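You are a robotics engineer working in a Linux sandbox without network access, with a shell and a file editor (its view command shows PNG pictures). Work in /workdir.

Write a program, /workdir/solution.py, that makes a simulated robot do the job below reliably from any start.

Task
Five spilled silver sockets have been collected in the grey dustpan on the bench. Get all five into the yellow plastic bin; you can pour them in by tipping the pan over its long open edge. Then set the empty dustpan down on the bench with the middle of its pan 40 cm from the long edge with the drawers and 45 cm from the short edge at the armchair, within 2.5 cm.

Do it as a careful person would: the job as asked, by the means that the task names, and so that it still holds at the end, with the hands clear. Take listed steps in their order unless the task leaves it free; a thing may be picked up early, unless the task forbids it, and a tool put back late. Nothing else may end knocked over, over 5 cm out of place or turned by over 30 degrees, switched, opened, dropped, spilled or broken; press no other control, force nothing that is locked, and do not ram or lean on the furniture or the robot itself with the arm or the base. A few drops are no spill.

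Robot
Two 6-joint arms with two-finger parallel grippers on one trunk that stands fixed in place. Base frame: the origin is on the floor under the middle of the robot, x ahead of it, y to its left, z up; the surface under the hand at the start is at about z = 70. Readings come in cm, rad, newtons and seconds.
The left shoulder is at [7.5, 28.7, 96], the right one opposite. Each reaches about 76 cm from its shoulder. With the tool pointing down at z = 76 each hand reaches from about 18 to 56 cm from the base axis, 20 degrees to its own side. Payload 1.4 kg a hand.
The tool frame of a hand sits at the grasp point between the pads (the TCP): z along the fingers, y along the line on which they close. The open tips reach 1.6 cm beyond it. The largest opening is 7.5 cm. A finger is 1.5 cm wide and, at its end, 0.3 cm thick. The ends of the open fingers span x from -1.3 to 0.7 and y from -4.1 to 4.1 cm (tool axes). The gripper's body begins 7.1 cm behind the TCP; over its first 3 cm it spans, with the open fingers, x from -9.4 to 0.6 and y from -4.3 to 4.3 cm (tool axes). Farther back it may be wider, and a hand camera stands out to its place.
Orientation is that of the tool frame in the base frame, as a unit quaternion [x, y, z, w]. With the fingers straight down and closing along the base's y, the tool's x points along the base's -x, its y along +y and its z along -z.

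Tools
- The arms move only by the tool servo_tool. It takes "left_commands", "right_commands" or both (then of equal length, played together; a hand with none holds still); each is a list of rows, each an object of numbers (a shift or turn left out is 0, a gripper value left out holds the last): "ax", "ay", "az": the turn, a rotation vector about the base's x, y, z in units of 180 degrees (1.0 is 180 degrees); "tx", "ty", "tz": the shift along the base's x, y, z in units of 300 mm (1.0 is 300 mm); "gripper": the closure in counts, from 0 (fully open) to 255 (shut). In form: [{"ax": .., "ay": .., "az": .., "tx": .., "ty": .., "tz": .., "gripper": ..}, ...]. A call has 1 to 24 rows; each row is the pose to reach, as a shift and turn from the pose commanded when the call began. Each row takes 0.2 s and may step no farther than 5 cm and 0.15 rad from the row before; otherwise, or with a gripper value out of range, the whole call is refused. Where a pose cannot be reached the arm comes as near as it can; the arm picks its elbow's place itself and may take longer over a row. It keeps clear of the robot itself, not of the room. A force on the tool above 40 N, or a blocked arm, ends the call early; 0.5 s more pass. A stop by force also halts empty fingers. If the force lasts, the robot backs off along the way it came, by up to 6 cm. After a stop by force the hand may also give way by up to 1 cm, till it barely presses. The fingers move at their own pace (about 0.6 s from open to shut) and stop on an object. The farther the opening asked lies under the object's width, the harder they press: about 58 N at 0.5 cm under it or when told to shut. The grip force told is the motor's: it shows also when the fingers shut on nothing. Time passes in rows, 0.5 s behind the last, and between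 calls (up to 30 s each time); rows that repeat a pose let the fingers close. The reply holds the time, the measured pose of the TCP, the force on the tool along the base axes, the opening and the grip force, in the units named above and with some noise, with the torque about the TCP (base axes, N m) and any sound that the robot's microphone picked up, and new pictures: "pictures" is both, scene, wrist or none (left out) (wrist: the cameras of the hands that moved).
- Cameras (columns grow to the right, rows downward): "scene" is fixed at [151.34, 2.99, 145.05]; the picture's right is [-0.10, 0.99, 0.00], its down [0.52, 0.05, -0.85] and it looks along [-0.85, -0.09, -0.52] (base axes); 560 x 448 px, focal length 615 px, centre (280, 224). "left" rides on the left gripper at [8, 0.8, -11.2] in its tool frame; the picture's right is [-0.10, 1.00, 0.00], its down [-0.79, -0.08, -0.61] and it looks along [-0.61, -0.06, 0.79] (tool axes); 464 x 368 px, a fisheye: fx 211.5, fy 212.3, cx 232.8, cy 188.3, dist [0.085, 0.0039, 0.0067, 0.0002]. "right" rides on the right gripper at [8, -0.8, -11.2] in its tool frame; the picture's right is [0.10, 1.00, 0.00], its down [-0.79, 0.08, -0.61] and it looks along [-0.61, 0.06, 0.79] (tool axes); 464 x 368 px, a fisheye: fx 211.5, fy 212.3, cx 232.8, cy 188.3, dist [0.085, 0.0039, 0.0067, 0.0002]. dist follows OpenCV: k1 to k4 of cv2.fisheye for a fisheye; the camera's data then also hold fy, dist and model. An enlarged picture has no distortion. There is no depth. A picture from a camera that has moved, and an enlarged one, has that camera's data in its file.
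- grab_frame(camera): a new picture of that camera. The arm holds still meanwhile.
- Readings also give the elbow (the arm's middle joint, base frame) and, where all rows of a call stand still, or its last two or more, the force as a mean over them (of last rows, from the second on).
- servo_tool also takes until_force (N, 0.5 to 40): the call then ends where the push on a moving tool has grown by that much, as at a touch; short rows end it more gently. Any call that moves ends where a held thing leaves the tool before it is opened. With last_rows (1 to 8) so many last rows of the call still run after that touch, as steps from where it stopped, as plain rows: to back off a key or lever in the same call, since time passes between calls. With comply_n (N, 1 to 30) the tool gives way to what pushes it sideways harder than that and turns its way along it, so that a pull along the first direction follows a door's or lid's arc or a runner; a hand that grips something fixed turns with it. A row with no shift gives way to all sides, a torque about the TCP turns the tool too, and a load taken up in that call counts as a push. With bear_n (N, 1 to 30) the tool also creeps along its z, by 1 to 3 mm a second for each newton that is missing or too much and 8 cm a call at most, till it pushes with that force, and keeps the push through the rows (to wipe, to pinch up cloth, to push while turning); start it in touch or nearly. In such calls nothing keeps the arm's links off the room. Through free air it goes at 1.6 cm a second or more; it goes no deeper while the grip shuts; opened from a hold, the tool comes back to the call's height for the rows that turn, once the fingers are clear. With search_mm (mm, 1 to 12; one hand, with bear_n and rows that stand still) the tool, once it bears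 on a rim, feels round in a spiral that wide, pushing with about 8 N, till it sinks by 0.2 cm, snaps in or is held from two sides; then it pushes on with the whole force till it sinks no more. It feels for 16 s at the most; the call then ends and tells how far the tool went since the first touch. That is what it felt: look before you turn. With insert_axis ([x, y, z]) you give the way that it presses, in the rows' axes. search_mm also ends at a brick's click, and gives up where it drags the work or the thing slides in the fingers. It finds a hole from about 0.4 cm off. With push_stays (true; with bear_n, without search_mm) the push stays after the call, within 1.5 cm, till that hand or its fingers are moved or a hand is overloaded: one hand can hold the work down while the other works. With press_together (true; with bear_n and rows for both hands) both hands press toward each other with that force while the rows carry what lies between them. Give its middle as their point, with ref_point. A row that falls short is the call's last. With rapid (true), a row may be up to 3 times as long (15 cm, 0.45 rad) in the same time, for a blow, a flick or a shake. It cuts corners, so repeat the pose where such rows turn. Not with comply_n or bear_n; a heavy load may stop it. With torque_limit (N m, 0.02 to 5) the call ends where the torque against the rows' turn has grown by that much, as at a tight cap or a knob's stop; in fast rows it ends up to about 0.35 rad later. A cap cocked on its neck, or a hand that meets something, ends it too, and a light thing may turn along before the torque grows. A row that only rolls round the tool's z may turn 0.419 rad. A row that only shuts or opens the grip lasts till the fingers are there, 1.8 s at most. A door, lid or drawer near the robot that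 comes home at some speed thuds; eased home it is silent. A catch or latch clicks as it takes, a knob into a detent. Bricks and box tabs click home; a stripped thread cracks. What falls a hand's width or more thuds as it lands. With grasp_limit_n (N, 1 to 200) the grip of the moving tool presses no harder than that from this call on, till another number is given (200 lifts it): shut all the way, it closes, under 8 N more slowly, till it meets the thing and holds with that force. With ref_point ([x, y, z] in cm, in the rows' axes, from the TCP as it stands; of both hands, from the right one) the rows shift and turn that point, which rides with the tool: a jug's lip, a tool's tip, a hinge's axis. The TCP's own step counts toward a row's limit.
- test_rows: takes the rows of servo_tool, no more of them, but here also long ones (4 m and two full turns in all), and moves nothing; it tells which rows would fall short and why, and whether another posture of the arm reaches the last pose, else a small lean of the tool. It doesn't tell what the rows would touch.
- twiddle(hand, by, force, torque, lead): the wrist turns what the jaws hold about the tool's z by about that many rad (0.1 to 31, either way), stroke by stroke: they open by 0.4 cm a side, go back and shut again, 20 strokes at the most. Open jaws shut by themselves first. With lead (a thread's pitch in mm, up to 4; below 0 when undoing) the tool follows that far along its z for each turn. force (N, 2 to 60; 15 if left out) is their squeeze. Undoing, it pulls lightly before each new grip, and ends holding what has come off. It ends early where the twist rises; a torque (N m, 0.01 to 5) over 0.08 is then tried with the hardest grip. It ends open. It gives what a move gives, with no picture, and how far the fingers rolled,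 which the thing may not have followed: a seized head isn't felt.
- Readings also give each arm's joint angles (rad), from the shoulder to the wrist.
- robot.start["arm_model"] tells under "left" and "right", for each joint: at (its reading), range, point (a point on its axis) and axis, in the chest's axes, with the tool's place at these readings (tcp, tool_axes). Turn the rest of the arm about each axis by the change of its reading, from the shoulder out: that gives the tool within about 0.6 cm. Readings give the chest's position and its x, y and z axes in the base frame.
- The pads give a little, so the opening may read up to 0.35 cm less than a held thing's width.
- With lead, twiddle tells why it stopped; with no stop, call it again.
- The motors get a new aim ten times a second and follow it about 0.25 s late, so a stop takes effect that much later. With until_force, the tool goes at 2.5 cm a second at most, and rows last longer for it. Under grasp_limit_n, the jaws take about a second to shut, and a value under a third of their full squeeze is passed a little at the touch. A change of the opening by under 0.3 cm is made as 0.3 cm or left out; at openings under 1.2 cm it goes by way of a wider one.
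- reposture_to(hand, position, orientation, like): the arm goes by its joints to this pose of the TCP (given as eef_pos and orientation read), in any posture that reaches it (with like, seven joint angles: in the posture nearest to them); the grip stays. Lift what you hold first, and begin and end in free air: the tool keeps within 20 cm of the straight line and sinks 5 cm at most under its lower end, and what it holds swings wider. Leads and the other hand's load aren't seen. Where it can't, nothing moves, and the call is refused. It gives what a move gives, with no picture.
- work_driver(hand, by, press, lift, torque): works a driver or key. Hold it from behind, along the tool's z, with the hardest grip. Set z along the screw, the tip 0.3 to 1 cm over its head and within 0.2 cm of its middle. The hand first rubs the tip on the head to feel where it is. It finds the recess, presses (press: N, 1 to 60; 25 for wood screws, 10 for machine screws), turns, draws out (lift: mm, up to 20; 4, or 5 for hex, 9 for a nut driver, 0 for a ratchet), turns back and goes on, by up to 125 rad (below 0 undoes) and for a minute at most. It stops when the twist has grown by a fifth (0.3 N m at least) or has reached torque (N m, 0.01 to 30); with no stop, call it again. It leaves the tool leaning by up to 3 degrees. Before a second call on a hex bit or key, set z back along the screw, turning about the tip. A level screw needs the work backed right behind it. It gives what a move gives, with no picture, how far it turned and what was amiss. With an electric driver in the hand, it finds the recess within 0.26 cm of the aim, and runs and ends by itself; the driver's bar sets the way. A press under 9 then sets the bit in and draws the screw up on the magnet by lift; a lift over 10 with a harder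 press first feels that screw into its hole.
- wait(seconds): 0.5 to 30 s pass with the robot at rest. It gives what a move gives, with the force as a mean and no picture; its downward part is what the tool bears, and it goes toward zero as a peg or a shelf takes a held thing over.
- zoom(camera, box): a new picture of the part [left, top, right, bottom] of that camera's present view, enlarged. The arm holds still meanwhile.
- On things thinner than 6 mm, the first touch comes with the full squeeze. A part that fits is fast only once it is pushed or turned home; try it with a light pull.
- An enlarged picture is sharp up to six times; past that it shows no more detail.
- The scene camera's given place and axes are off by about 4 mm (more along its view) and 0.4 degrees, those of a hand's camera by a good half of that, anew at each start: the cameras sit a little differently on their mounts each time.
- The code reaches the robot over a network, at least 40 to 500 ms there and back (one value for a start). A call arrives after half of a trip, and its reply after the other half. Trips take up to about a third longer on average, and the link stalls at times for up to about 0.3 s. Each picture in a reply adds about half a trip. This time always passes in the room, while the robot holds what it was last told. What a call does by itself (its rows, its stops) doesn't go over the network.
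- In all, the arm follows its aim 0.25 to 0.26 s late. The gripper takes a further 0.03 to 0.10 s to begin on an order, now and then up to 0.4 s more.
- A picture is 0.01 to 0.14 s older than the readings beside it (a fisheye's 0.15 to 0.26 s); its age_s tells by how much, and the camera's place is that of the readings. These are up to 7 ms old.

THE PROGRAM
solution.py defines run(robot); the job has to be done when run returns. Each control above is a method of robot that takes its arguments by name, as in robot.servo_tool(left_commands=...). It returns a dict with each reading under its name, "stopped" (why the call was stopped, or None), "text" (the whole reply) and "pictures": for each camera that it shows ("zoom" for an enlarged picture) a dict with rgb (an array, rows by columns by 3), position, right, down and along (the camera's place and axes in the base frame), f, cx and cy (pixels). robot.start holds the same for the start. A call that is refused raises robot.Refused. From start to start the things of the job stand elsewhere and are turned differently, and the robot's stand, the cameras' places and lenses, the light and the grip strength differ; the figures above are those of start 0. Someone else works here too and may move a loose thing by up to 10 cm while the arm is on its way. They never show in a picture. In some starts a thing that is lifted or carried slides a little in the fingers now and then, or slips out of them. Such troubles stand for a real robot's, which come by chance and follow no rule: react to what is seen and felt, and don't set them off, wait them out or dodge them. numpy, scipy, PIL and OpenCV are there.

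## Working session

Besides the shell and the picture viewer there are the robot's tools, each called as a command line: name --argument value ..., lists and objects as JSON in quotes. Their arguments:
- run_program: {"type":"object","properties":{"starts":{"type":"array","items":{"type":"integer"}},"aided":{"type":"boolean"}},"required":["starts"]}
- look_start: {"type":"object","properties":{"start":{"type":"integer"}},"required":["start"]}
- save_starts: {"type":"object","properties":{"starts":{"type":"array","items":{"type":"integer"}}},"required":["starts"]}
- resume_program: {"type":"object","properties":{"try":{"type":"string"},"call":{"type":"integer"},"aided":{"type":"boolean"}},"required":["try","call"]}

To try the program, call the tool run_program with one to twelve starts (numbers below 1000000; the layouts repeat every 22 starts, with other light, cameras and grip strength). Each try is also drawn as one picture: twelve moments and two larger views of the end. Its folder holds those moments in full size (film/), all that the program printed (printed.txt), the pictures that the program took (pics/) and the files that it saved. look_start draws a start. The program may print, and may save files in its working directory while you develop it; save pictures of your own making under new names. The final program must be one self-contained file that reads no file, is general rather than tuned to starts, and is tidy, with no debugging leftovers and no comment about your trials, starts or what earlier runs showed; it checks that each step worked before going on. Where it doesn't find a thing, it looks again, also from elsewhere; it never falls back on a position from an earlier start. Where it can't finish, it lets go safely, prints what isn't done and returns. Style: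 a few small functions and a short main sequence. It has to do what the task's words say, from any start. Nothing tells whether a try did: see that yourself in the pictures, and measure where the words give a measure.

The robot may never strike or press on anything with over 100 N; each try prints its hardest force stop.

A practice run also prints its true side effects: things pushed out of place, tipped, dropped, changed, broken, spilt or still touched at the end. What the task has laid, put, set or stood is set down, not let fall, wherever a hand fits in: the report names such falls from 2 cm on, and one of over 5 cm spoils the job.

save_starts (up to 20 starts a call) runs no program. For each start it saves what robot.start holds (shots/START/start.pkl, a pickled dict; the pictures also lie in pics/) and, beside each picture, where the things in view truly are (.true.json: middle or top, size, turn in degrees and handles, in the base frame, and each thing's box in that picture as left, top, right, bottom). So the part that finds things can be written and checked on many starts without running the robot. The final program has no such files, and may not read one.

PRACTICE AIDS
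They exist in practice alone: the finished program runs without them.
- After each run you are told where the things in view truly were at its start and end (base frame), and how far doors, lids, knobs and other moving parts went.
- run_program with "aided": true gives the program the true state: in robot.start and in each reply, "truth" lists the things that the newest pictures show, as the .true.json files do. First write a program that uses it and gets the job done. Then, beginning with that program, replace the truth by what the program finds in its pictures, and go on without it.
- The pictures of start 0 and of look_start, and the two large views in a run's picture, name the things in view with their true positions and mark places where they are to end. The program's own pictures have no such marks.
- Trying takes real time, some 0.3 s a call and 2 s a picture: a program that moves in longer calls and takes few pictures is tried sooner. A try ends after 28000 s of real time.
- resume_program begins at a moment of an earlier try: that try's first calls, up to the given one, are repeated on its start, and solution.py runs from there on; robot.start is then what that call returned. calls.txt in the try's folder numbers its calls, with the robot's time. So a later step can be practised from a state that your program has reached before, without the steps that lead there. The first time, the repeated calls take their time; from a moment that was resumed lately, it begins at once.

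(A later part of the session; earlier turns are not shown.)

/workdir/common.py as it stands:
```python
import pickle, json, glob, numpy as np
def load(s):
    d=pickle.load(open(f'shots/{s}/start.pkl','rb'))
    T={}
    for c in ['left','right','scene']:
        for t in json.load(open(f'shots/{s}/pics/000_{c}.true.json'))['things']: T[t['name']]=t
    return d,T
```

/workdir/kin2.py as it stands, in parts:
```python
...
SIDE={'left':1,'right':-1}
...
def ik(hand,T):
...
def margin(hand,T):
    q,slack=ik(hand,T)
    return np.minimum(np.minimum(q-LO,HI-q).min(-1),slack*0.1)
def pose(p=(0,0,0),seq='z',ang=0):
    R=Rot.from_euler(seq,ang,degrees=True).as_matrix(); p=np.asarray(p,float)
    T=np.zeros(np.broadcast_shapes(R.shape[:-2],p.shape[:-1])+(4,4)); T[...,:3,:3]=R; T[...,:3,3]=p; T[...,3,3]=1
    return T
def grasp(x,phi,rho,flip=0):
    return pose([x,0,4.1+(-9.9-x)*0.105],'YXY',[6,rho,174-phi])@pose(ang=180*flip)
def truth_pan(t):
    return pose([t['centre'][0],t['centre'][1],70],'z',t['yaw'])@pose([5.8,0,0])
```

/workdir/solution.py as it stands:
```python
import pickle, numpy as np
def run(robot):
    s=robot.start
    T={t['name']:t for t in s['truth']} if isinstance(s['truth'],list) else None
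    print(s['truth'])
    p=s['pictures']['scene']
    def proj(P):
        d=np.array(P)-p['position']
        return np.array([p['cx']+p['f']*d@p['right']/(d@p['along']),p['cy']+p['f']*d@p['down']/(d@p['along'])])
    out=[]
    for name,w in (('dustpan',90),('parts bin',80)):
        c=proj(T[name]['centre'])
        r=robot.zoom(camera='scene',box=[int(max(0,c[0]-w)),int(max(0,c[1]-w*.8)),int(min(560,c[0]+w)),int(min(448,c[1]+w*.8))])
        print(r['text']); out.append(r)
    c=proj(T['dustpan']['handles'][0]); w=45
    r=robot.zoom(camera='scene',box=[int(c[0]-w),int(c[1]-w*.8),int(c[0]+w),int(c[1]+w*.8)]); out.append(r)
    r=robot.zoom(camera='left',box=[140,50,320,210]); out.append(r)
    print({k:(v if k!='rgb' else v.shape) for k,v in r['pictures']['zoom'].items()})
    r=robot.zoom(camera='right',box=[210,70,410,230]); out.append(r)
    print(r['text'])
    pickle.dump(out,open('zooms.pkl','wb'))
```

```bash
cd /workdir; cat > s3.py <<'E'
from kin2 import *; from common import *
np.set_printoptions(precision=2,suppress=True,linewidth=200)
yaws=np.arange(-130,131,5)
def pour(c,yaw,tilt,roll=0):
    return pose([c[0],c[1],84],'z',yaw)@pose([-3,0,0],'YX',[tilt,roll])@pose([-11.35,0,0])
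def side(x,phi,y=-12.1,flip=0): return pose([x,y,3],'y',180-phi)@pose(ang=180*flip)
def back(y,phi,flip=0): return pose([-10.1,y,3],'ZY',[90,180-phi])@pose(ang=180*flip)
for s in (0,7,13,19):
    d,T=load(s); P=truth_pan(T['dustpan']); b=T['parts bin']
    h='left' if s==19 else 'right'
    print(s,b['centre'],'ideal yaw',(b['yaw']+90)%180-90)
    for g in ['grasp(-14,0,30,0)','grasp(-14,0,45,0)','grasp(-14,0,60,0)','grasp(-14,15,45,0)','grasp(-14,0,30,1)','grasp(-14,0,45,1)','grasp(-14,0,60,1)','grasp(-14,25,45,1)','grasp(-14,25,60,1)','side(-6,0)','side(-6,30)','side(-6,45)','side(-6,60)','side(-6,0,flip=1)','side(-6,30,flip=1)','back(-8,0)','back(-8,30)','back(-8,50)','back(-3,30)']:
        G=eval(g)
        mx=[]
        for y in yaws:
            m=margin(h,np.array([pour(b['centre'],y,t)@G for t in range(0,100,10)]))>0.03
            k=np.argmin(np.append(m,False)); mx.append('.' if k==0 else str(k-1))
        print('  %-18s %5.2f'%(g,margin(h,P@G)),''.join(c+('|' if y%45==0 else '') for c,y in zip(mx,yaws)))
E
python3 s3.py
```

```text
0 [61.7, -24.2, 76.2] ideal yaw 4.0
  grasp(-14,0,30,0)   0.22 .........|.26765544|333222211|110000...|.........|........
  grasp(-14,0,45,0)   0.22 .........|.01346765|544332221|100......|.........|........
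  grasp(-14,0,60,0)   0.24 .........|001123346|765543221|00.......|.........|........
  grasp(-14,15,45,0)  0.09 .........|..0257766|554443332|21110....|.........|........
  grasp(-14,0,30,1)   0.92 .........|..7655444|331......|.........|.........|........
  grasp(-14,0,45,1)   0.91 .........|999998765|543......|.........|.........|........
  grasp(-14,0,60,1)   0.77 ........9|999999998|7654.....|.........|.........|........
  grasp(-14,25,45,1)  0.73 .........|...666665|55553....|.....00..|.........|........
  grasp(-14,25,60,1)  0.61 .........|..9877776|66655....|....0....|.........|........
  side(-6,0)          0.43 .........|654332222|211111111|110000...|.........|........
  side(-6,30)         0.17 .........|..4443333|333333333|222222110|.........|........
  side(-6,45)        -0.03 .........|....44444|444444444|333332221|0........|........
  side(-6,60)        -0.29 .........|......555|555555554|444443322|1........|........
  side(-6,0,flip=1)   0.77 .........|543332221|.........|........0|.........|........
  side(-6,30,flip=1)  0.67 .........|...444443|20.......|......021|0........|........
  back(-8,0)          0.60 .........|....01111|111111111|111......|.........|........
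  back(-8,30)         1.08 ........9|998765544|333222111|1........|.........|........
  back(-8,50)         0.75 .....9999|999998866|54332211.|.........|.........|........
  back(-3,30)         1.21 .........|.98655444|333222211|11.......|.........|........
7 [61.9, -15.4, 76.2] ideal yaw -85.0
  grasp(-14,0,30,0)   0.25 .........|..0376554|433332222|1111000..|.........|........
  grasp(-14,0,45,0)   0.24 .........|..0123477|655443322|11100....|.........|........
  grasp(-14,0,60,0)   0.26 .........|.00112234|577654432|210......|.........|........
  grasp(-14,15,45,0)  0.13 .........|....02776|655544333|2221100..|.........|........
  grasp(-14,0,30,1)   0.64 .........|....55444|44321....|.........|.........|........
  grasp(-14,0,45,1)   0.87 .........|...999976|65543....|.........|.........|........
  grasp(-14,0,60,1)   0.82 .........|.99999999|976653...|.........|.........|........
  grasp(-14,25,45,1)  0.33 .........|.....5555|5555543..|.......0.|.........|........
  grasp(-14,25,60,1)  0.59 .........|....87776|66666554.|......0..|.........|........
  side(-6,0)          0.44 .........|.65433222|211111111|1100000..|.........|........
  side(-6,30)         0.20 .........|....33333|333333333|322222211|0........|........
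  side(-6,45)         0.03 .........|.....3344|444444444|333333222|10.......|........
  side(-6,60)        -0.23 .........|.......45|555555554|444444332|210......|........
  side(-6,0,flip=1)   0.74 .........|...333222|10.......|.........|0........|........
  side(-6,30,flip=1)  0.51 .........|.....3333|321......|........0|11.......|........
  back(-8,0)          0.11 .........|......011|111111111|11111....|.........|........
  back(-8,30)         1.21 .........|.99987654|433322221|110......|.........|........
  back(-8,50)         0.93 ........9|999999987|655433221|1........|.........|........
  back(-3,30)         0.86 .........|...965544|433322221|1110.....|.........|........
13 [66.1, -30.0, 76.2] ideal yaw -52.0
  grasp(-14,0,30,0)   0.43 .........|365444333|322221111|000......|.........|........
  grasp(-14,0,45,0)   0.40 ........0|123466554|433322111|00.......|.........|........
  grasp(-14,0,60,0)   0.38 .......00|112234576|654432210|.........|.........|........
  grasp(-14,15,45,0)  0.31 .........|.13766555|444333222|1100.....|.........|........
  grasp(-14,0,30,1)   0.73 .........|..3344433|20.......|.........|.........|........
  grasp(-14,0,45,1)   0.73 .........|999766554|43.......|.........|.........|........
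  grasp(-14,0,60,1)   0.58 ........9|999999876|654......|.........|.........|........
  grasp(-14,25,45,1)  0.85 .........|..3445555|5443.....|.........|.........|........
  grasp(-14,25,60,1)  0.74 .........|.56666666|65554....|.........|.........|........
  side(-6,0)          0.70 ........4|322221111|111111000|000......|.........|........
  side(-6,30)         0.46 .........|..2333333|333332222|2221100..|.........|........
  side(-6,45)         0.30 .........|...333444|444333333|33222110.|.........|........
  side(-6,60)         0.06 .........|....44444|444444444|43333211.|.........|........
  side(-6,0,flip=1)   0.51 .........|.2222210.|.........|.........|.........|........
  side(-6,30,flip=1)  0.74 .........|..2333321|.........|......10.|.........|........
  back(-8,0)          0.72 .........|....00111|111111111|11.......|.........|........
  back(-8,30)         1.00 ........9|986554433|322211110|.........|.........|........
  back(-8,50)         0.67 .....9999|999987654|4332211..|.........|.........|........
  back(-3,30)         1.24 .........|.44433333|222221111|0........|.........|........
19 [42.0, -10.6, 76.2] ideal yaw 62.0
  grasp(-14,0,30,0)   0.57 576654443|332222111|1000.....|.........|.........|........
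  grasp(-14,0,45,0)   0.53 124687654|433322111|00.......|.........|.........|........
  grasp(-14,0,60,0)   0.18 112234676|654332110|.........|.........|.........|........
  grasp(-14,15,45,0)  0.42 .14876655|544333222|110......|.........|.........|........
  grasp(-14,0,30,1)   0.63 866554443|2........|....0....|.........|.........|........
  grasp(-14,0,45,1)   0.64 999876655|31.......|.........|.........|.........|........
  grasp(-14,0,60,1)   0.23 999999876|54.......|.........|.........|.........|........
  grasp(-14,25,45,1)  0.85 .66666655|5541.....|...00....|.........|.........|........
  grasp(-14,25,60,1)  0.61 998877776|66.......|..0......|.........|.........|........
  side(-6,0)          0.91 433322222|111111111|10000....|.........|.........|........
  side(-6,30)         0.66 444443333|333333333|22222110.|.........|.........|........
  side(-6,45)         0.51 ..4444444|444444443|33332211.|.........|.........|........
  side(-6,60)         0.28 ....55555|555555554|444433210|.........|.........|........
  side(-6,0,flip=1)   0.34 43332210.|.........|.....00..|.........|.........|........
  side(-6,30,flip=1)  0.61 .44444320|.........|....0221.|.........|.........|........
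  back(-8,0)          0.98 .01122221|111111111|1........|.........|.........|........
  back(-8,30)         0.65 876554433|32222111.|.........|.........|.........|........
  back(-8,50)         0.36 999887654|432211...|.........|.........|.........|........
  back(-3,30)         0.87 876554433|322221111|.........|.........|.........|........
```

```bash
cd /workdir; python3 -c "
from common import *
seen={}
for s in range(40):
    d,T=load(s)
    p=T['dustpan']; y=np.radians(p['yaw']); R=np.array([[np.cos(y),np.sin(y)],[-np.sin(y),np.cos(y)]])
    for n,t in T.items():
        if n not in seen and 'centre' in t:
            seen[n]=1
            print(s,n,t['centre'],'uv',(R@(np.array(t['centre'][:2])-p['centre'][:2])+[19.2,33]).round(1),t.get('size'),t.get('yaw'),t.get('foot_top_z'))
# plate
def ray(s,u,v):
    p=load(s)[0]['pictures']['scene']; return p['position'],p['along']+p['right']*(u-p['cx'])/p['f']+p['down']*(v-p['cy'])/p['f']
for z in (89,):
  for s,u,v in ((0,155,136),(0,521,148),(0,177,99),(19,112,50),(19,94,435)):
    o,d=ray(s,u,v); print(z,o+d*(z-o[2])/d[2])
o,d=ray(0,157,156); print(o+d*(15-o[0])/d[0])
"

```

```text
0 19 mm socket [39.6, 7.1, 71.8] uv [23. 33.] [2.6, 2.3, 2.8] -45.0 [70.4, 73.2]
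0 parts bin [61.7, -24.2, 76.2] uv [60.8 26.5] [15.0, 23.5, 12.5] 4.0 [70.0, 82.5]
0 17 mm socket [45.2, 7.1, 71.8] uv [27. 37.] [2.4, 2.1, 2.8] -45.0 [70.4, 73.2]
0 13 mm socket [39.6, 12.8, 71.7] uv [19. 37.] [1.9, 1.8, 2.8] -45.0 [70.3, 73.1]
0 10 mm socket [39.6, 1.4, 71.8] uv [27. 29.] [1.8, 1.8, 2.8] -45.0 [70.4, 73.2]
0 8 mm socket [33.9, 7.1, 71.7] uv [19. 29.] [1.8, 1.8, 2.8] -45.0 [70.3, 73.1]
0 dustpan [36.9, 9.8, 73.2] uv [19.2 33. ] [34.3, 24.5, 6.4] -45.0 [70.0, 76.4]
0 lever paddle [18.5, 32.6, 70.7] uv [-9.9 36.1] [4.6, 1.4, 7.7] -45.0 [70.0, 71.4]
0 steel parts dish [3.5, 31.8, 72.1] uv [-20.   24.9] [15.0, 14.6, 4.2] -45.0 [70.0, 74.2]
1 worn castor [54.1, 36.6, 122.9] uv [12.4 64.1] [4.5, 1.8, 7.1] -45.0 [119.3, 126.4]
1 worn castor wheel [54.3, 36.4, 124.5] uv [12.7 64.1] None None None
3 tool drawer [21.4, 23.4, 59.1] uv [-6.5 31.7] None None None
8 castor [28.4, 48.3, 122.9] uv [-19.1  54.2] [4.5, 1.8, 7.1] -45.0 [119.3, 126.4]
8 third castor wheel [28.7, 48.0, 124.5] uv [-18.7  54.2] None None None
16 height lever rod [59.2, 34.3, 70.8] uv [17.6 66.1] [2.0, 2.0, 27.4] -58.0 [69.2, 72.4]
89 [ 24.77940466 -39.02787864  89.        ]
89 [22.80580902 42.5057138  89.        ]
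89 [  0.49279643 -40.02568081  89.        ]
89 [18.29772689 41.20484527 89.        ]
89 [ 17.32105932 -41.93921684  89.        ]
[ 15.         -42.34760984  79.27025093]
```

```bash
cd /workdir; cat > devlib.py <<'E'
import pickle
np.set_printoptions(precision=2,suppress=True,linewidth=200)
def fk(hand,q):
    s=SIDE[hand]; d=np.degrees(q)
    return (pose([6,30*s,96],'z',-s*d[0])@pose([2,0,0],'y',d[1])@pose([0,0,26.4],'y',d[2])@pose([-6,0,24.5],'y',d[3])
        @pose([0,0,7.4],'XZ',[-s*(d[4]-90),-s*d[5]])@pose([4.41,0,16.63]))
inv=np.linalg.inv
def rv(A,B): return Rot.from_matrix(B[:3,:3]@A[:3,:3].T).as_rotvec()
class Bot:
    def __init__(s,robot):
        s.robot=robot; s.r=robot.start; s.log=[('start',robot.start)]; s.T={}; s.take(robot.start,'start')
        s.cmd={h:s.tcp(h) for h in SIDE}
    def take(s,r,tag):
        if 'left_eef_pos' in r: s.r=r
        for t in r.get('truth') or []: s.T[t['name']]=t
        if r.get('pictures') and tag!='start': s.log.append((tag,r))
        if r.get('stopped'): print('STOPPED',tag,r['stopped'])
        return r
    def save(s): pickle.dump(s.log,open('log.pkl','wb'))
    def tcp(s,h):
        X=np.eye(4); X[:3,:3]=Rot.from_quat(s.r[h+'_orientation']).as_matrix(); X[:3,3]=s.r[h+'_eef_pos']; return X
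    def rows(s,A,path,grip=None):
        out=[]
        for B in path:
            row=dict(zip(('tx','ty','tz','ax','ay','az'),map(float,np.r_[(B[:3,3]-A[:3,3])/30,rv(A,B)/np.pi])))
            if grip is not None: row['gripper']=grip
            out.append(row)
        return out
    def play(s,h,path,grip=None,pics='none',tag='',**kw):
        for i in range(0,len(path),20):
            part=path[i:i+20]
            r=s.robot.servo_tool(**{h+'_commands':s.rows(s.cmd[h],part,grip)},pictures=pics if i+20>=len(path) else 'none',**kw)
            s.take(r,tag); s.cmd[h]=part[-1]
            if r['stopped']: s.cmd[h]=s.tcp(h); break
        X=s.tcp(h)
        print(tag,'t',r['clock'],'err',X[:3,3]-path[-1][:3,3],np.degrees(rv(path[-1],X)),'F',r[h+'_force'],'M',r[h+'_moment'],'open',r[h+'_opening'],r[h+'_gripper_force'],[l for l in r['text'].split('\n') if not l.startswith(('left_','right_','chest','clock'))])
        return r
    def line(s,A,B,step=3,turn=.1):
        v=rv(A,B); n=int(max(np.linalg.norm(B[:3,3]-A[:3,3])/step,np.linalg.norm(v)/turn))+1
        out=[]
        for f in np.arange(1,n+1)/n:
            X=np.eye(4); X[:3,:3]=Rot.from_rotvec(v*f).as_matrix()@A[:3,:3]; X[:3,3]=A[:3,3]*(1-f)+B[:3,3]*f; out.append(X)
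        return out
    def go(s,h,B,step=3,turn=.1,**kw): return s.play(h,s.line(s.cmd[h],B,step,turn),**kw)
    def via(s,h,Bs,step=3,turn=.1,**kw):
        path=[s.cmd[h]]
        for B in Bs: path+=s.line(path[-1],B,step,turn)
        return s.play(h,path[1:],**kw)
    def goj(s,h,B,**kw):
        a=ik(h,s.cmd[h])[0]; b=ik(h,B)[0]; n=int(abs(a-b).max()/.09)+1
        return s.via(h,[fk(h,a+(b-a)*f) for f in np.arange(1,n+1)/n],step=4.5,turn=.14,**kw)
    def test(s,h,Bs):
        return s.robot.test_rows(**{h+'_commands':s.rows(s.cmd[h],Bs)})
    def show(s):
        p=s.T['dustpan']; print('   pan',p['centre'],p['yaw'],p['tilt'],p['foot_top_z'],p['handles'],'| sock',[(t['centre'],t.get('tilt')) for n,t in sorted(s.T.items()) if 'socket' in n])
E
cat > main.py <<'E'
def run(robot):
    b=Bot(robot); P=truth_pan(b.T['dustpan'])
    b.goj('left',pose([32,45,101],'y',180),tag='left away')
    for x in (-13.5,):
      for flip in (1,0):
        for phi in (-20,0,20):
          for rho in (15,30,45,60):
            G=P@grasp(x,phi,rho,flip)
            r=b.test('right',[pose([8,0,15])@G,G])
            print(flip,phi,rho,round(float(margin('right',G)),2),r['text'][:400].replace('\n',' '))
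    print(r)
E
cat kin2.py devlib.py main.py > solution.py
```

```text
(no output)
```

run_program --starts '[0]' --aided true

```text
start 0: the program ran to its end; ended at 6 s after 25 calls; force stops 0; side effects: none; picture: runs/004_start0/film.png
truly, at the start (base frame, cm): 19 mm socket middle [39.6, 7.1, 71.8], turned -45.0 degrees; parts bin middle [61.7, -24.2, 76.2], turned 4.0 degrees; 17 mm socket middle [45.2, 7.1, 71.8], turned -45.0 degrees; 13 mm socket middle [39.6, 12.8, 71.7], turned -45.0 degrees; 10 mm socket middle [39.6, 1.4, 71.8], turned -45.0 degrees; 8 mm socket middle [33.9, 7.1, 71.7], turned -45.0 degrees; dustpan middle [36.9, 9.8, 73.2], turned -45.0 degrees; repair bench top top [79.2, 11.3, 70.0], turned -45.0 degrees; lever paddle middle [18.5, 32.6, 70.7], turned -45.0 degrees; steel parts dish middle [3.5, 31.8, 72.1], turned -45.0 degrees
truly, at the end (base frame, cm): 19 mm socket middle [39.6, 7.1, 71.8], turned -45.0 degrees; parts bin middle [61.7, -24.2, 76.2], turned 4.0 degrees; 17 mm socket middle [45.2, 7.1, 71.8], turned -45.0 degrees; 13 mm socket middle [39.6, 12.8, 71.7], turned -45.0 degrees; 10 mm socket middle [39.6, 1.4, 71.8], turned -45.0 degrees; 8 mm socket middle [33.9, 7.1, 71.7], turned -45.0 degrees; dustpan middle [36.9, 9.8, 73.2], turned -45.0 degrees; repair bench top top [79.2, 11.3, 70.0], turned -45.0 degrees; gas lift column middle [49.0, 65.3, 109.0], slid to 6.92 (shut 0.0, open 10.0); tilt tension knob middle [41.5, 69.5, 86.4], turned to 720.0 degrees (shut 0.0, open 2160.0); gas lift socket middle [46.4, 66.7, 84.9], turned to -0.0 degrees (shut 0.0, open 12.0); near left plate screw middle [36.1, 63.8, 76.7], turned -29.0 degrees; five-star base middle [49.0, 65.3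, 116.8], turned to -0.0 degrees (shut 0.0, open 360.0); worn castor wheel middle [54.3, 36.4, 124.5], turned to -0.0 degrees (shut 0.0, open 360.0); tilt mechanism middle [48.5, 65.5, 79.3], turned -29.0 degrees; upturned chair seat middle [45.3, 63.6, 73.5], turned -29.0 degrees
truly, parts that move: gas lift column slides from 0 (shut) to 100 (open) mm: 69.2 at the start, 69.2 to 69.2 on the way, 69.2 at the end; tilt tension knob turns from 0 (shut) to 2160 (open) degrees: 720 at the start, 720 to 720 on the way, 720 at the end; gas lift socket turns from 0 (shut) to 12 (open) degrees: -0 at the start, -0 to -0 on the way, -0 at the end; five-star base turns from 0 (shut) to 360 (open) degrees: -0 at the start, -0 to -0 on the way, -0 at the end; worn castor wheel turns from 0 (shut) to 360 (open) degrees: -0 at the start, -0 to -0 on the way, -0 at the end
rned by [0.0, 0.227, 0.14] rad about the base axes)", 'truth': [{'name': '19 mm socket', 'centre': [39.6, 7.1, 71.8], 'size': [2.6, 2.3, 2.8], 'yaw': -45.0, 'tilt': 0, 'foot_top_z': [70.4, 73.2]}, {'name': 'parts bin', 'centre': [61.7, -24.2, 76.2], 'size': [15.0, 23.5, 12.5], 'yaw': 4.0, 'tilt': 0, 'foot_top_z': [70.0, 82.5], 'handles': [[62.5, -35.6, 76.5]]}, {'name': '17 mm socket', 'centre': [45.2, 7.1, 71.8], 'size': [2.4, 2.1, 2.8], 'yaw': -45.0, 'tilt': 0, 'foot_top_z': [70.4, 73.2]}, {'name': '13 mm socket', 'centre': [39.6, 12.8, 71.7], 'size': [1.9, 1.8, 2.8], 'yaw': -45.0, 'tilt': 0, 'foot_top_z': [70.3, 73.1]}, {'name': '10 mm socket', 'centre': [39.6, 1.4, 71.8], 'size': [1.8, 1.8, 2.8], 'yaw': -45.0, 'tilt': 0, 'foot_top_z': [70.4, 73.2]}, {'name': '8 mm socket', 'centre': [33.9, 7.1, 71.7], 'size': [1.8, 1.8, 2.8], 'yaw': -45.0, 'tilt': 0, 'foot_top_z': [70.3, 73.1]}, {'name': 'dustpan', 'centre':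 [36.9, 9.8, 73.2], 'size': [34.3, 24.5, 6.4], 'yaw': -45.0, 'tilt': 0, 'foot_top_z': [70.0, 76.4], 'handles': [[28.5, 18.1, 74.9]]}, {'name': 'repair bench top', 'top': [79.2, 11.3, 70.0], 'size': [58.0, 46.0], 'yaw': -45.0}, {'name': 'gas lift column', 'centre': [49.0, 65.3, 109.0], 'moves': 'slides', 'axis': [0.0, 0.0, 1.0], 'now': 6.92, 'shut_open': [0.0, 10.0]}, {'name': 'tilt tension knob', 'centre': [41.5, 69.5, 86.4], 'handles': [[41.5, 69.5, 86.5]], 'moves': 'turns', 'axis': [0.0, 0.0, -1.0], 'pivot': [41.5, 69.5, 86.0], 'now': 720.0, 'shut_open': [0.0, 2160.0]}, {'name': 'gas lift socket', 'centre': [46.4, 66.7, 84.9], 'moves': 'turns', 'axis': [0.49, 0.87, 0.0], 'pivot': [47.7, 66.0, 79.6], 'now': -0.0, 'shut_open': [0.0, 12.0]}, {'name': 'near left plate screw', 'centre': [36.1, 63.8, 76.7], 'size': [1.3, 1.1, 2.0], 'yaw': -29.0, 'tilt': 0, 'foot_top_z': [75.7, 77.7]}, {'name': 'five-star base', 'centre': [49.0, 65.3, 116.8], 'handles': [[68.7, 62.0, 118.2]], 'moves': 'turns', 'axis': [0.0, 0.0, 1.0], 'pivot': [49.0, 65.3, 116.9], 'now': -0.0, 'shut_open': [0.0, 360.0]}, {'name': 'worn castor wheel', 'centre': [54.3, 36.4, 124.5], 'moves': 'turns', 'axis': [0.71, 0.71, 0.0], 'pivot': [54.3, 36.4, 124.5], 'now': -0.0, 'shut_open': [0.0, 360.0]}, {'name': 'tilt mechanism', 'centre': [48.5, 65.5, 79.3], 'size': [23.2, 17.8, 4.5], 'yaw': -29.0, 'tilt': 0, 'foot_top_z': [77.0, 81.5]}, {'name': 'upturned chair seat', 'centre': [45.3, 63.6, 73.5], 'size': [52.2, 41.8, 7.0], 'yaw': -29.0, 'tilt': 0, 'foot_top_z': [70.0, 77.0]}], 'pictures': {}}
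```

```bash
cd /workdir; head -25 runs/004_start0/printed.txt | cut -c1-330
```

```text
left away t 3.2 err [-0.34 -0.11  0.01] [0.34 0.34 0.34] F [-2.2, -1.5, -2.1] M [0.03, 0.06, 0.08] open 7.5 0.0 ["left joints allow a turn about the tool's z of: [1.571, -2.618]"]
1 -20 15 0.78 every row is in reach
1 -20 30 0.8 every row is in reach
1 -20 45 0.79 every row is in reach
1 -20 60 0.48 right hand would fall short: row 2 (row 2: the arm would meet the robot's body; short by 2.9 cm and 0.0 rad; no clear posture reaches the last pose from here; it does with the tool turned by [-0.227, 0.052, -0.122] rad about the base axes)
1 0 15 0.59 right hand would fall short: row 1 (row 1: the arm can't take that pose from this posture; short by 0.8 cm and 0.052 rad; another posture of the arm reaches the last pose)
1 0 30 0.91 every row is in reach
1 0 45 0.9 every row is in reach
1 0 60 0.76 right hand would fall short: row 2 (row 2: the arm would meet the robot's body; short by 3.9 cm and 0.0 rad; no clear posture reaches the last pose from here; it does with the tool turned by [-0.175, 0.209, 0.017] rad about the base axes)
1 20 15 0.16 right hand would fall short: row 1, 2 (row 1: joint 4 at its end (1 is at the shoulder); short by 22.7 cm and 1.833 rad; another posture of the arm reaches the last pose)
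1 20 30 0.58 every row is in reach
1 20 45 0.84 right hand would fall short: row 2 (row 2: the arm would meet the robot's body; short by 2.6 cm and 0.0 rad; no clear posture reaches the last pose from here; it does with the tool turned by [-0.122, 0.227, -0.052] rad about the base axes)
1 20 60 0.7 right hand would fall short: row 2 (row 2: the arm would meet the robot's body; short by 6.0 cm and 0.0 rad; no clear posture reaches the last pose from here; it does with the tool turned by [-0.192, 0.489, -0.07] rad about the base axes)
0 -20 15 0.37 every row is in reach
0 -20 30 0.34 every row is in reach
0 -20 45 0.33 every row is in reach
0 -20 60 0.33 every row is in reach
0 0 15 0.26 every row is in reach
0 0 30 0.23 every row is in reach
0 0 45 0.23 every row is in reach
0 0 60 0.25 right hand would fall short: row 2 (row 2: the arm would meet the robot's body; short by 0.8 cm and 0.0 rad; no clear posture reaches the last pose from here; it does with the tool turned by [-0.175, 0.209, 0.017] rad about the base axes)
0 20 15 0.11 right hand would fall short: row 1 (row 1: joint 4 at its end (1 is at the shoulder); short by 0.4 cm and 0.0 rad; another posture of the arm reaches the last pose)
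0 20 30 0.07 every row is in reach
0 20 45 0.05 every row is in reach
0 20 60 0.08 right hand would fall short: row 2 (row 2: the arm would meet the robot's body; short by 2.1 cm and 0.0 rad; no clear posture reaches the last pose from here; it does with the tool turned by [0.0, 0.227, 0.14] rad about the base axes)
```

```bash
cd /workdir; cat >> devlib.py <<'E'
def pour(c,yaw,tilt,roll=0,back=3,z=84.5):
    return pose([c[0],c[1],z],'z',yaw)@pose([-back,0,0],'YX',[tilt,roll])@pose([-11.35,0,0])
_log=open('log.txt','w')
def print(*a):
    _log.write(' '.join(map(str,a))+'\n'); _log.flush()
E
cat > main.py <<'E'
def run(robot):
    b=Bot(robot); P=truth_pan(b.T['dustpan']); h='right'
    b.goj('left',pose([30,40,100],'y',178),tag='left away')
    G=grasp(-13.5,-5,45,1)
    b.goj(h,pose([2,0,10])@P@G,tag='pre',pics='both')
    b.go(h,P@G@pose([0,0,-4]),step=1.5,tag='near',grip=70)
    b.go(h,P@G,step=1,tag='at',pics='both'); b.show()
    b.play(h,[b.cmd[h]]*4,grip=255,tag='shut',pics='both'); b.show()
    b.go(h,pose([0,0,5])@P@G,step=.7,tag='lift',pics='both'); b.show()
    b.go(h,pose([0,0,18])@P@G,step=1,tag='lift2',pics='scene'); b.show()
    c=b.T['parts bin']['centre']
    b.go(h,pour(c,-45,0,z=88)@G,step=1.5,tag='over',pics='both'); b.show()
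    for t in range(10,61,5):
        b.go(h,pour(c,-45,t,z=86)@G,step=1,turn=.03,tag=f'tilt{t}',pics='scene'); b.show()
    b.save()
E
cat kin2.py devlib.py main.py > solution.py
```

```text
(no output)
```

run_program --starts '[3]' --aided true

```text
start 3: the program ran to its end; ended at 35 s after 20 calls; force stops 0; side effects: dustpan tipped; socket on the floor; dustpan is still touched; picture: runs/005_start3/film.png
truly, at the start (base frame, cm): 19 mm socket middle [43.1, 3.6, 71.8], turned -45.0 degrees; parts bin middle [58.1, -20.4, 76.2], turned 142.0 degrees; 17 mm socket middle [48.8, 3.6, 71.8], turned -45.0 degrees; 13 mm socket middle [43.1, 9.2, 71.7], turned -45.0 degrees; 10 mm socket middle [43.1, -2.1, 71.8], turned -45.0 degrees; 8 mm socket middle [37.5, 3.6, 71.7], turned -45.0 degrees; dustpan middle [40.5, 6.2, 73.2], turned -45.0 degrees; repair bench top top [82.7, 7.8, 70.0], turned -45.0 degrees; lever paddle middle [22.0, 29.1, 70.7], turned -45.0 degrees; steel parts dish middle [7.1, 28.3, 72.1], turned -45.0 degrees; tool drawer middle [21.4, 23.4, 59.1], slid to 0.0 (shut 0.0, open 33.0)
truly, at the end (base frame, cm): 19 mm socket middle [53.6, -13.5, 71.1], turned 132.0 degrees; parts bin middle [59.2, -21.4, 76.2], turned 139.0 degrees; 17 mm socket middle [43.6, -7.3, 71.4], turned 140.0 degrees; 13 mm socket middle [67.3, 9.3, 71.4], turned -160.0 degrees; 10 mm socket middle [33.6, 4.4, 0.8], turned -161.0 degrees; 8 mm socket middle [50.9, -13.7, 71.4], turned -21.0 degrees; dustpan middle [50.5, -13.9, 101.7], turned -42.0 degrees; repair bench top top [82.7, 7.8, 70.0], turned -45.0 degrees; near left plate screw middle [39.6, 60.3, 76.7], turned -29.0 degrees; lever paddle middle [22.0, 29.1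, 70.7], turned -45.0 degrees; gas lift column middle [52.5, 61.8, 109.0], slid to 6.92 (shut 0.0, open 10.0); tilt tension knob middle [45.1, 66.0, 86.4], turned to 720.0 degrees (shut 0.0, open 2160.0); gas lift socket middle [50.0, 63.2, 84.9], turned to -0.0 degrees (shut 0.0, open 12.0); sponge middle [10.6, 46.0, 71.6]; five-star base middle [52.5, 61.8, 116.8], turned to -0.0 degrees (shut 0.0, open 360.0); worn castor middle [57.6, 33.1, 122.9], turned -45.0 degrees
truly, parts that move: tool drawer slides from 0 (shut) to 330 (open) mm: 0 at the start, 0 to 0 on the way, 0 at the end; gas lift column slides from 0 (shut) to 100 (open) mm: 69.2 at the start, 69.2 to 69.2 on the way, 69.2 at the end; tilt tension knob turns from 0 (shut) to 2160 (open) degrees: 720 at the start, 720 to 720 on the way, 720 at the end; gas lift socket turns from 0 (shut) to 12 (open) degrees: -0 at the start, -0 to -0 on the way, -0 at the end; five-star base turns from 0 (shut) to 360 (open) degrees: -0 at the start, -0 to -0 on the way, -0 at the end; third castor wheel turns from 0 (shut) to 360 (open) degrees: -0 at the start, -0 to -0 on the way, -0 at the end
```

```bash
cd /workdir; head -18 runs/005_start3/log.txt | cut -c1-300; cat > mont.py <<'E'
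import sys,pickle
from PIL import Image, ImageDraw
# mont.py run cam tag,tag [cols] [crop l,t,r,b] [scale]
run,cams,tags=sys.argv[1:4]; cols=int(sys.argv[4]) if len(sys.argv)>4 else 3
crop=eval(sys.argv[5]) if len(sys.argv)>5 else None; sc=float(sys.argv[6]) if len(sys.argv)>6 else 1
L=pickle.load(open(f'runs/{run}/log.pkl','rb')); ims=[]
for cam in cams.split(','):
  for t,r in L:
    if (tags=='all' or t in tags.split(',')) and cam in r['pictures']:
        a=Image.fromarray(r['pictures'][cam]['rgb'])
        if crop and cam=='scene': a=a.crop(crop)
        if cam in('scene','zoom'): a=a.resize((int(a.width*sc),int(a.height*sc)),Image.LANCZOS)
        ImageDraw.Draw(a).text((5,5),t,fill='red'); ims.append(a)
w=max(a.width for a in ims); h=max(a.height for a in ims)
im=Image.new('RGB',(w*cols,h*((len(ims)-1)//cols+1)))
for i,a in enumerate(ims): im.paste(a,(w*(i%cols),h*(i//cols)))
im.save('pics/m0.png')
E
python3 mont.py 005_start3 scene,right at,shut,lift 3 100,80,400,330 1.5
```

```text
left away t 3.0 err [ 0.16 -0.06 -0.15] [0.11 0.74 0.23] F [3.4, 0.5, 2.1] M [0.06, 0.07, 0.06] open 7.49 0.1 ["left joints allow a turn about the tool's z of: [1.745, -2.618]"]
pre t 8.4 err [0.24 0.08 0.65] [ 0.79  0.21 -0.39] F [0.1, -0.8, 2.5] M [-0.05, 0.05, -0.01] open 7.49 0.0 ["right joints allow a turn about the tool's z of: [3.491, -0.698]"]
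near t 10.2 err [0.13 0.16 0.57] [ 0.27 -0.1   0.26] F [1.9, 0.1, 3.6] M [-0.12, 0.07, 0.07] open 5.4 0.1 ["right joints allow a turn about the tool's z of: [3.316, -0.698]"]
at t 11.6 err [-0.15 -0.23  0.19] [-0.22  0.15 -0.14] F [-2.4, -3.2, 1.8] M [-0.03, 0.05, -0.03] open 5.4 0.0 ["right joints allow a turn about the tool's z of: [3.316, -0.698]"]
   pan [40.5, 6.2, 73.2] -45.0 0 [70.0, 76.4] [[32.1, 14.6, 74.9]] | sock [([43.1, -2.1, 71.8], 0), ([43.1, 9.2, 71.7], 0), ([48.8, 3.6, 71.8], 0), ([43.1, 3.6, 71.8], 0), ([37.5, 3.6, 71.7], 0), ([50.0, 63.2, 84.9], None)]
shut t 13.2 err [0.28 0.29 0.72] [ 0.46 -1.24  0.18] F [-0.8, -0.1, 0.7] M [0.0, -0.38, 0.01] open 3.02 53.0 ["right joints allow a turn about the tool's z of: [3.316, -0.698]"]
   pan [40.2, 6.0, 73.2] -46.0 0 [70.0, 76.4] [[32.1, 14.6, 74.9]] | sock [([42.7, -2.4, 71.8], 0), ([43.0, 8.9, 71.8], 0), ([48.5, 3.1, 71.8], 0), ([42.8, 3.3, 71.8], 0), ([37.2, 3.4, 71.8], 0), ([50.0, 63.2, 84.9], None)]
lift t 15.4 err [-0.93 -0.87 -2.35] [-2.42  3.04  0.45] F [2.4, 4.5, -7.0] M [0.24, 0.0, 0.01] open 3.02 52.6 ["right joints allow a turn about the tool's z of: [3.316, -0.698]"]
   pan [38.7, 4.8, 74.8] -46.0 6 [70.0, 79.7] [[30.7, 13.4, 76.9]] | sock [([41.1, -3.7, 73.6], 5), ([41.4, 7.6, 73.0], 5), ([46.9, 1.8, 72.8], 5), ([41.2, 2.0, 73.3], 5), ([35.6, 2.1, 73.8], 5), ([50.0, 63.2, 84.9], None)]
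lift2 t 18.9 err [-1.16 -0.81 -3.3 ] [-3.13  4.69  0.48] F [-0.7, -2.5, -6.7] M [0.38, 0.15, 0.01] open 3.02 52.8 ["right joints allow a turn about the tool's z of: [3.316, -0.698]"]
   pan [38.5, 4.8, 86.6] -46.0 8 [81.0, 92.3] [[30.5, 13.5, 89.1]] | sock [([40.8, -3.6, 85.3], 7), ([41.0, 7.7, 84.7], 7), ([46.6, 1.9, 84.3], 7), ([40.9, 2.1, 85.0], 7), ([35.3, 2.2, 85.7], 7), ([50.0, 63.2, 84.9], None)]
over t 21.3 err [-2.02 -0.13 -2.65] [-1.51  6.61  0.97] F [2.0, 5.8, -3.8] M [0.28, 0.37, -0.05] open 3.02 53.0 ["right joints allow a turn about the tool's z of: [3.665, -0.524]"]
   pan [40.8, -5.9, 86.5] -42.0 13 [78.6, 94.4] [[32.5, 1.8, 90.6]] | sock [([43.7, -13.9, 84.0], 13), ([42.9, -2.7, 84.7], 13), ([48.8, -7.9, 83.2], 13), ([43.3, -8.3, 84.4], 13), ([37.8, -8.7, 85.6], 13), ([50.0, 63.2, 84.9], None)]
tilt10 t 23.1 err [-2.03 -0.79 -3.35] [-2.9   6.89 -0.01] F [-1.0, 0.4, -7.6] M [0.36, 0.23, 0.0] open 3.02 53.0 ["right joints allow a turn about the tool's z of: [3.491, -0.524]"]
   pan [41.0, -7.1, 87.0] -43.0 24 [76.0, 98.0] [[33.6, 0.2, 93.1]] | sock [([51.9, -16.8, 78.4], 82), ([59.0, -8.4, 77.8], 115), ([55.7, -11.0, 78.4], 122), ([54.0, -12.7, 79.1], 115), ([52.3, -14.6, 79.8], 89), ([50.0, 63.2, 84.9], None)]
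tilt15 t 24.3 err [-2.   -0.44 -3.12] [-2.57  6.99  0.1 ] F [-2.8, -0.1, -6.7] M [0.31, 0.2, 0.0] open 3.02 53.3 ["right joints allow a turn about the tool's z of: [3.491, -0.524]"]
   pan [41.3, -7.0, 88.8] -43.0 29 [76.5, 101.0] [[34.4, -0.2, 95.9]] | sock [([45.5, -24.4, 71.3], 111), ([67.3, 9.3, 71.4], 180), ([56.7, -10.1, 78.1], 128), ([54.9, -12.1, 78.6], 127), ([53.5, -14.1, 78.4], 137), ([50.0, 63.2, 84.9], None)]
tilt20 t 25.5 err [-1.82 -0.38 -2.94] [-2.19  6.52  0.11] F [-1.9, 0.3, -5.8] M [0.26, 0.13, 0.02] open 3.02 52.6 ["right joints allow a turn about the tool's z of: [3.491, -0.524]", 'heard: thud, thud, thud, thud']
```

View /workdir/pics/m0.png

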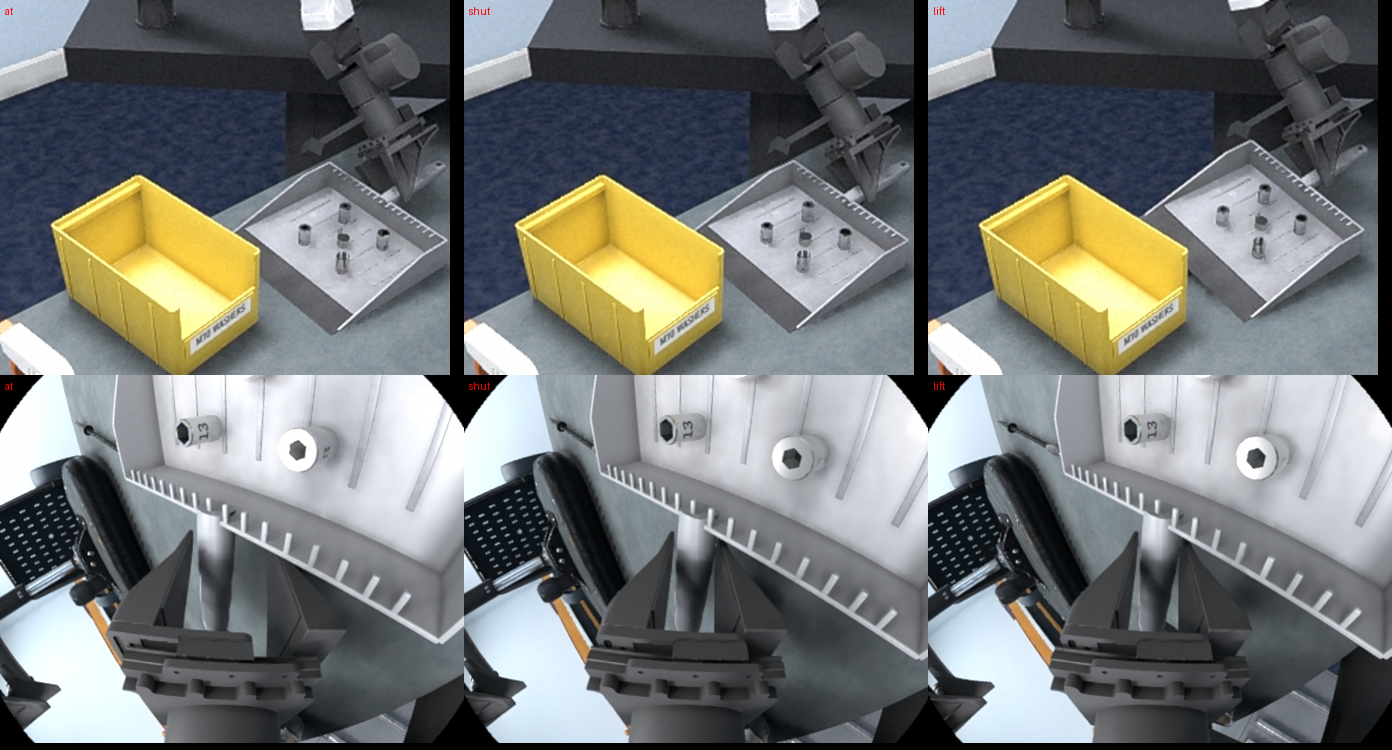

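```bash
cd /workdir; cat > s4.py <<'E'
from kin2 import *; from common import *
np.set_printoptions(precision=2,suppress=True,linewidth=200)
yaws=np.arange(-130,91,5)
def pour(c,yaw,tilt,roll):
    return pose([c[0],c[1],84],'ZYX',[yaw,tilt,roll])@pose([-11.35,11*np.sign(roll),0])
for s in (0,7,11,13,19):
    d,T=load(s); P=truth_pan(T['dustpan']); b=T['parts bin']
    h='left' if s==19 else 'right'
    goal=(P@[10,22,0,1])[:3]
    print(s,b['centre'],'ideal yaw',(b['yaw']+90)%180-90,goal)
    for g in ['grasp(-14,0,0,0)','grasp(-14,0,20,1)','grasp(-14,0,45,0)','grasp(-14,0,45,1)','grasp(-14,15,45,1)']:
        G=eval(g); out=[]
        for roll in (25,-25):
          mx=[]
          for y in yaws:
            m=margin(h,np.array([pour(b['centre'],y,t,roll)@G for t in range(0,100,10)]))>0.1
            k=np.argmin(np.append(m,False)); mx.append('.' if k==0 else str(k-1))
          out.append(''.join(c+('|' if y%45==0 else '') for c,y in zip(mx,yaws)))
        m=margin(h,pose(goal,'z',yaws)@G)
        print('  %-18s %5.2f'%(g,margin(h,P@G)),*out,yaws[m.argmax()],m.max().round(2))
E
python3 s4.py
cat > main.py <<'E'
def run(robot):
    b=Bot(robot); P=truth_pan(b.T['dustpan']); h='right'
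    b.goj('left',pose([30,40,100],'y',178),tag='left away')
    b.goj(h,pose([2,0,8])@P@grasp(-14,0,20,1),tag='pre')
    for x,rho in ((-14,0),(-14,15),(-14,30),(-14,45),(-14,60),(-12.5,45),(-17,45),(-20,45)):
        P=truth_pan(b.T['dustpan'])
        G=grasp(x,0,rho,1)@pose([0,0,.5])
        b.go(h,P@G@pose([0,0,-4]),step=1.5,tag='near',grip=70)
        b.go(h,P@G,step=1,tag='at')
        b.play(h,[b.cmd[h]]*6,grip=255,tag=f'shut {x} {rho}',pics='wrist'); b.show()
        b.go(h,pose([0,0,9])@P@G,step=.7,tag='lift',pics='wrist'); b.show()
        b.play(h,[b.cmd[h]]*20,tag=f'hold',pics='wrist'); b.show()
        b.go(h,P@G,step=.7,tag='down')
        b.play(h,[b.cmd[h]]*4,grip=70,tag='open',pics='wrist')
        b.go(h,P@G@pose([0,0,-4]),step=1.5,tag='near',grip=70)
    b.save()
E
sed -i "s/if 'socket' in n\])/if 'mm socket' in n])/; s/if not l.startswith(('left_','right_','chest','clock'))/if not l.startswith(('left','right','chest','clock'))/" devlib.py
cat kin2.py devlib.py main.py > solution.py
```

```text
0 [61.7, -24.2, 76.2] ideal yaw 4.0 [63.63 14.18 70.  ]
  grasp(-14,0,0,0)    0.26 .........|.....0011|111111111|000000...|.........| .........|.........|.....0000|011111111|11100....| 35 -0.95
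  grasp(-14,0,20,1)   0.75 .........|...333443|333......|.........|.........| .........|......000|00.......|........0|0........| -10 -0.11
  grasp(-14,0,45,0)   0.22 .......00|111122223|346554321|0........|.........| .........|..5433322|211111100|000......|.........| -20 0.12
  grasp(-14,0,45,1)   0.91 .........|999998777|66655....|.........|.........| .........|.54333322|10.......|.........|.........| -25 0.36
  grasp(-14,15,45,1)  0.92 .........|..6666666|5555554..|.........|.........| .........|..2333333|21.......|.........|.........| -20 0.35
7 [61.9, -15.4, 76.2] ideal yaw -85.0 [67.23 17.68 70.  ]
  grasp(-14,0,0,0)   -0.24 .........|........0|011111111|1000000..|.........| .........|.........|.......00|000011111|111100...| 40 -1.45
  grasp(-14,0,20,1)   0.29 .........|.....2333|33332....|.........|.........| .........|........0|000......|.........|.0.......| 5 -0.41
  grasp(-14,0,45,0)   0.24 .........|001111222|334555443|210......|.........| .........|....43332|222111110|0000.....|.........| -20 -0.37
  grasp(-14,0,45,1)   0.87 .........|..9998777|6666554..|.........|.........| .........|...333332|221......|.........|.........| -10 0.1
  grasp(-14,15,45,1)  0.66 .........|....55555|55555554.|.........|.........| .........|.....2333|2221.....|.........|.........| -10 0.18
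11 [60.6, -13.4, 76.2] ideal yaw -40.0 [70.73 14.08 70.  ]
  grasp(-14,0,0,0)   -0.16 .........|........0|011111111|11000000.|.........| .........|.........|.......00|000011111|1111100..| 35 -1.52
  grasp(-14,0,20,1)   0.47 .........|.....2333|33333....|.........|.........| .........|.........|0000.....|.........|.00......| 5 -0.45
  grasp(-14,0,45,0)   0.32 .........|001111222|233455443|210......|.........| .........|....54332|222111111|00000....|.........| -20 -0.44
  grasp(-14,0,45,1)   0.79 .........|...999877|7666655..|.........|.........| .........|....43332|2210.....|.........|.........| -15 0.05
  grasp(-14,15,45,1)  0.89 .........|....55666|555555554|.........|.........| .........|.....2333|32210....|.........|.........| -15 0.17
13 [66.1, -30.0, 76.2] ideal yaw -52.0 [70.73  7.08 70.  ]
  grasp(-14,0,0,0)    0.36 .........|......000|011111000|000......|.........| .........|.........|.....0000|001111100|00.......| 30 -1.14
  grasp(-14,0,20,1)   0.71 .........|...122333|32.......|.........|.........| .........|......000|.........|.......0.|.........| -10 -0.19
  grasp(-14,0,45,0)   0.40 .......01|111222334|454433210|.........|.........| .........|.43322221|111110000|0........|.........| -25 -0.07
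  grasp(-14,0,45,1)   0.73 .........|977666665|5554.....|.........|.........| .........|.22222221|.........|.........|.........| -25 0.23
  grasp(-14,15,45,1)  0.83 .........|.14455555|55544....|.........|.........| .........|..1222222|0........|.........|.........| -25 0.3
19 [42.0, -10.6, 76.2] ideal yaw 62.0 [70.  5. 70.]
  grasp(-14,0,0,0)    0.62 ...011111|111111110|0000.....|.........|.........| .........|..0000001|111111111|1110.....|.........| -20 -0.56
  grasp(-14,0,20,1)   0.61 444444444|3........|.........|.........|.........| ....00000|.........|......000|.........|.........| -75 0.13
  grasp(-14,0,45,0)   0.53 112222334|65543210.|.........|.........|.........| 544332222|111110000|0........|.........|.........| -75 0.51
  grasp(-14,0,45,1)   0.64 999988776|665......|.........|.........|.........| 443332210|.........|.........|.........|.........| -90 0.48
  grasp(-14,15,45,1)  0.76 877666666|65555....|.........|.........|.........| 333333321|0........|.........|.........|.........| -85 0.46
```

run_program --starts '[13]' --aided true

```text
start 13: the program ran to its end; ended at 157 s after 67 calls; force stops 0; side effects: none; picture: runs/006_start13/film.png
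truly, at the start (base frame, cm): 19 mm socket middle [46.7, 0.0, 71.8], turned -45.0 degrees; parts bin middle [66.1, -30.0, 76.2], turned 128.0 degrees; 17 mm socket middle [52.3, 0.0, 71.8], turned -45.0 degrees; 13 mm socket middle [46.7, 5.7, 71.7], turned -45.0 degrees; 10 mm socket middle [46.7, -5.6, 71.8], turned -45.0 degrees; 8 mm socket middle [41.0, 0.0, 71.7], turned -45.0 degrees; dustpan middle [44.0, 2.7, 73.2], turned -45.0 degrees; repair bench top top [86.3, 4.3, 70.0], turned -45.0 degrees; lever paddle middle [25.6, 25.6, 70.7], turned -45.0 degrees; steel parts dish middle [10.6, 24.8, 72.1], turned -45.0 degrees; castor middle [32.0, 44.8, 122.9], turned -45.0 degrees; third castor wheel middle [32.2, 44.5, 124.5], turned to -0.0 degrees (shut 0.0, open 360.0); tool drawer middle [25.0, 19.9, 59.1], slid to 0.0 (shut 0.0, open 33.0)
truly, at the end (base frame, cm): 19 mm socket middle [55.4, -1.1, 71.6], turned -35.0 degrees; parts bin middle [66.1, -30.0, 76.2], turned 128.0 degrees; 17 mm socket middle [41.7, -18.3, 71.0], turned 41.0 degrees; 13 mm socket middle [54.0, 8.1, 71.2], turned -163.0 degrees; 10 mm socket middle [72.2, 6.5, 70.9], turned -118.0 degrees; 8 mm socket middle [54.7, 1.5, 71.2], turned -20.0 degrees; dustpan middle [43.3, 5.5, 73.2], turned -72.0 degrees; repair bench top top [86.3, 4.3, 70.0], turned -45.0 degrees; lever paddle middle [25.6, 25.6, 70.7], turned -45.0 degrees; tool drawer middle [25.0, 19.9, 59.1], slid to 0.0 (shut 0.0, open 33.0); castor middle [30.3, 48.3, 122.9], turned -53.0 degrees; third castor wheel middle [30.5, 48.0, 124.5], turned to -0.7 degrees (shut 0.0, open 360.0); steel parts dish middle [10.6, 24.8, 72.1], turned -45.0 degrees; near left plate screw middle [43.2, 56.8, 76.7], turned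 -29.0 degrees; tilt tension knob middle [48.6, 62.4, 86.4], turned to 720.0 degrees (shut 0.0, open 2160.0); height lever rod middle [66.3, 27.2, 70.8], turned -58.0 degrees
truly, parts that move: third castor wheel turns from 0 (shut) to 360 (open) degrees: -0 at the start, -0.7 to -0 on the way, -0.7 at the end; tool drawer slides from 0 (shut) to 330 (open) mm: 0 at the start, 0 to 0 on the way, 0 at the end; tilt tension knob turns from 0 (shut) to 2160 (open) degrees: 720 at the start, 720 to 720 on the way, 720 at the end; gas lift column slides from 0 (shut) to 100 (open) mm: 69.2 at the start, 69.2 to 69.2 on the way, 69.2 at the end; gas lift socket turns from 0 (shut) to 12 (open) degrees: -0 at the start, -0 to -0 on the way, -0 at the end
```

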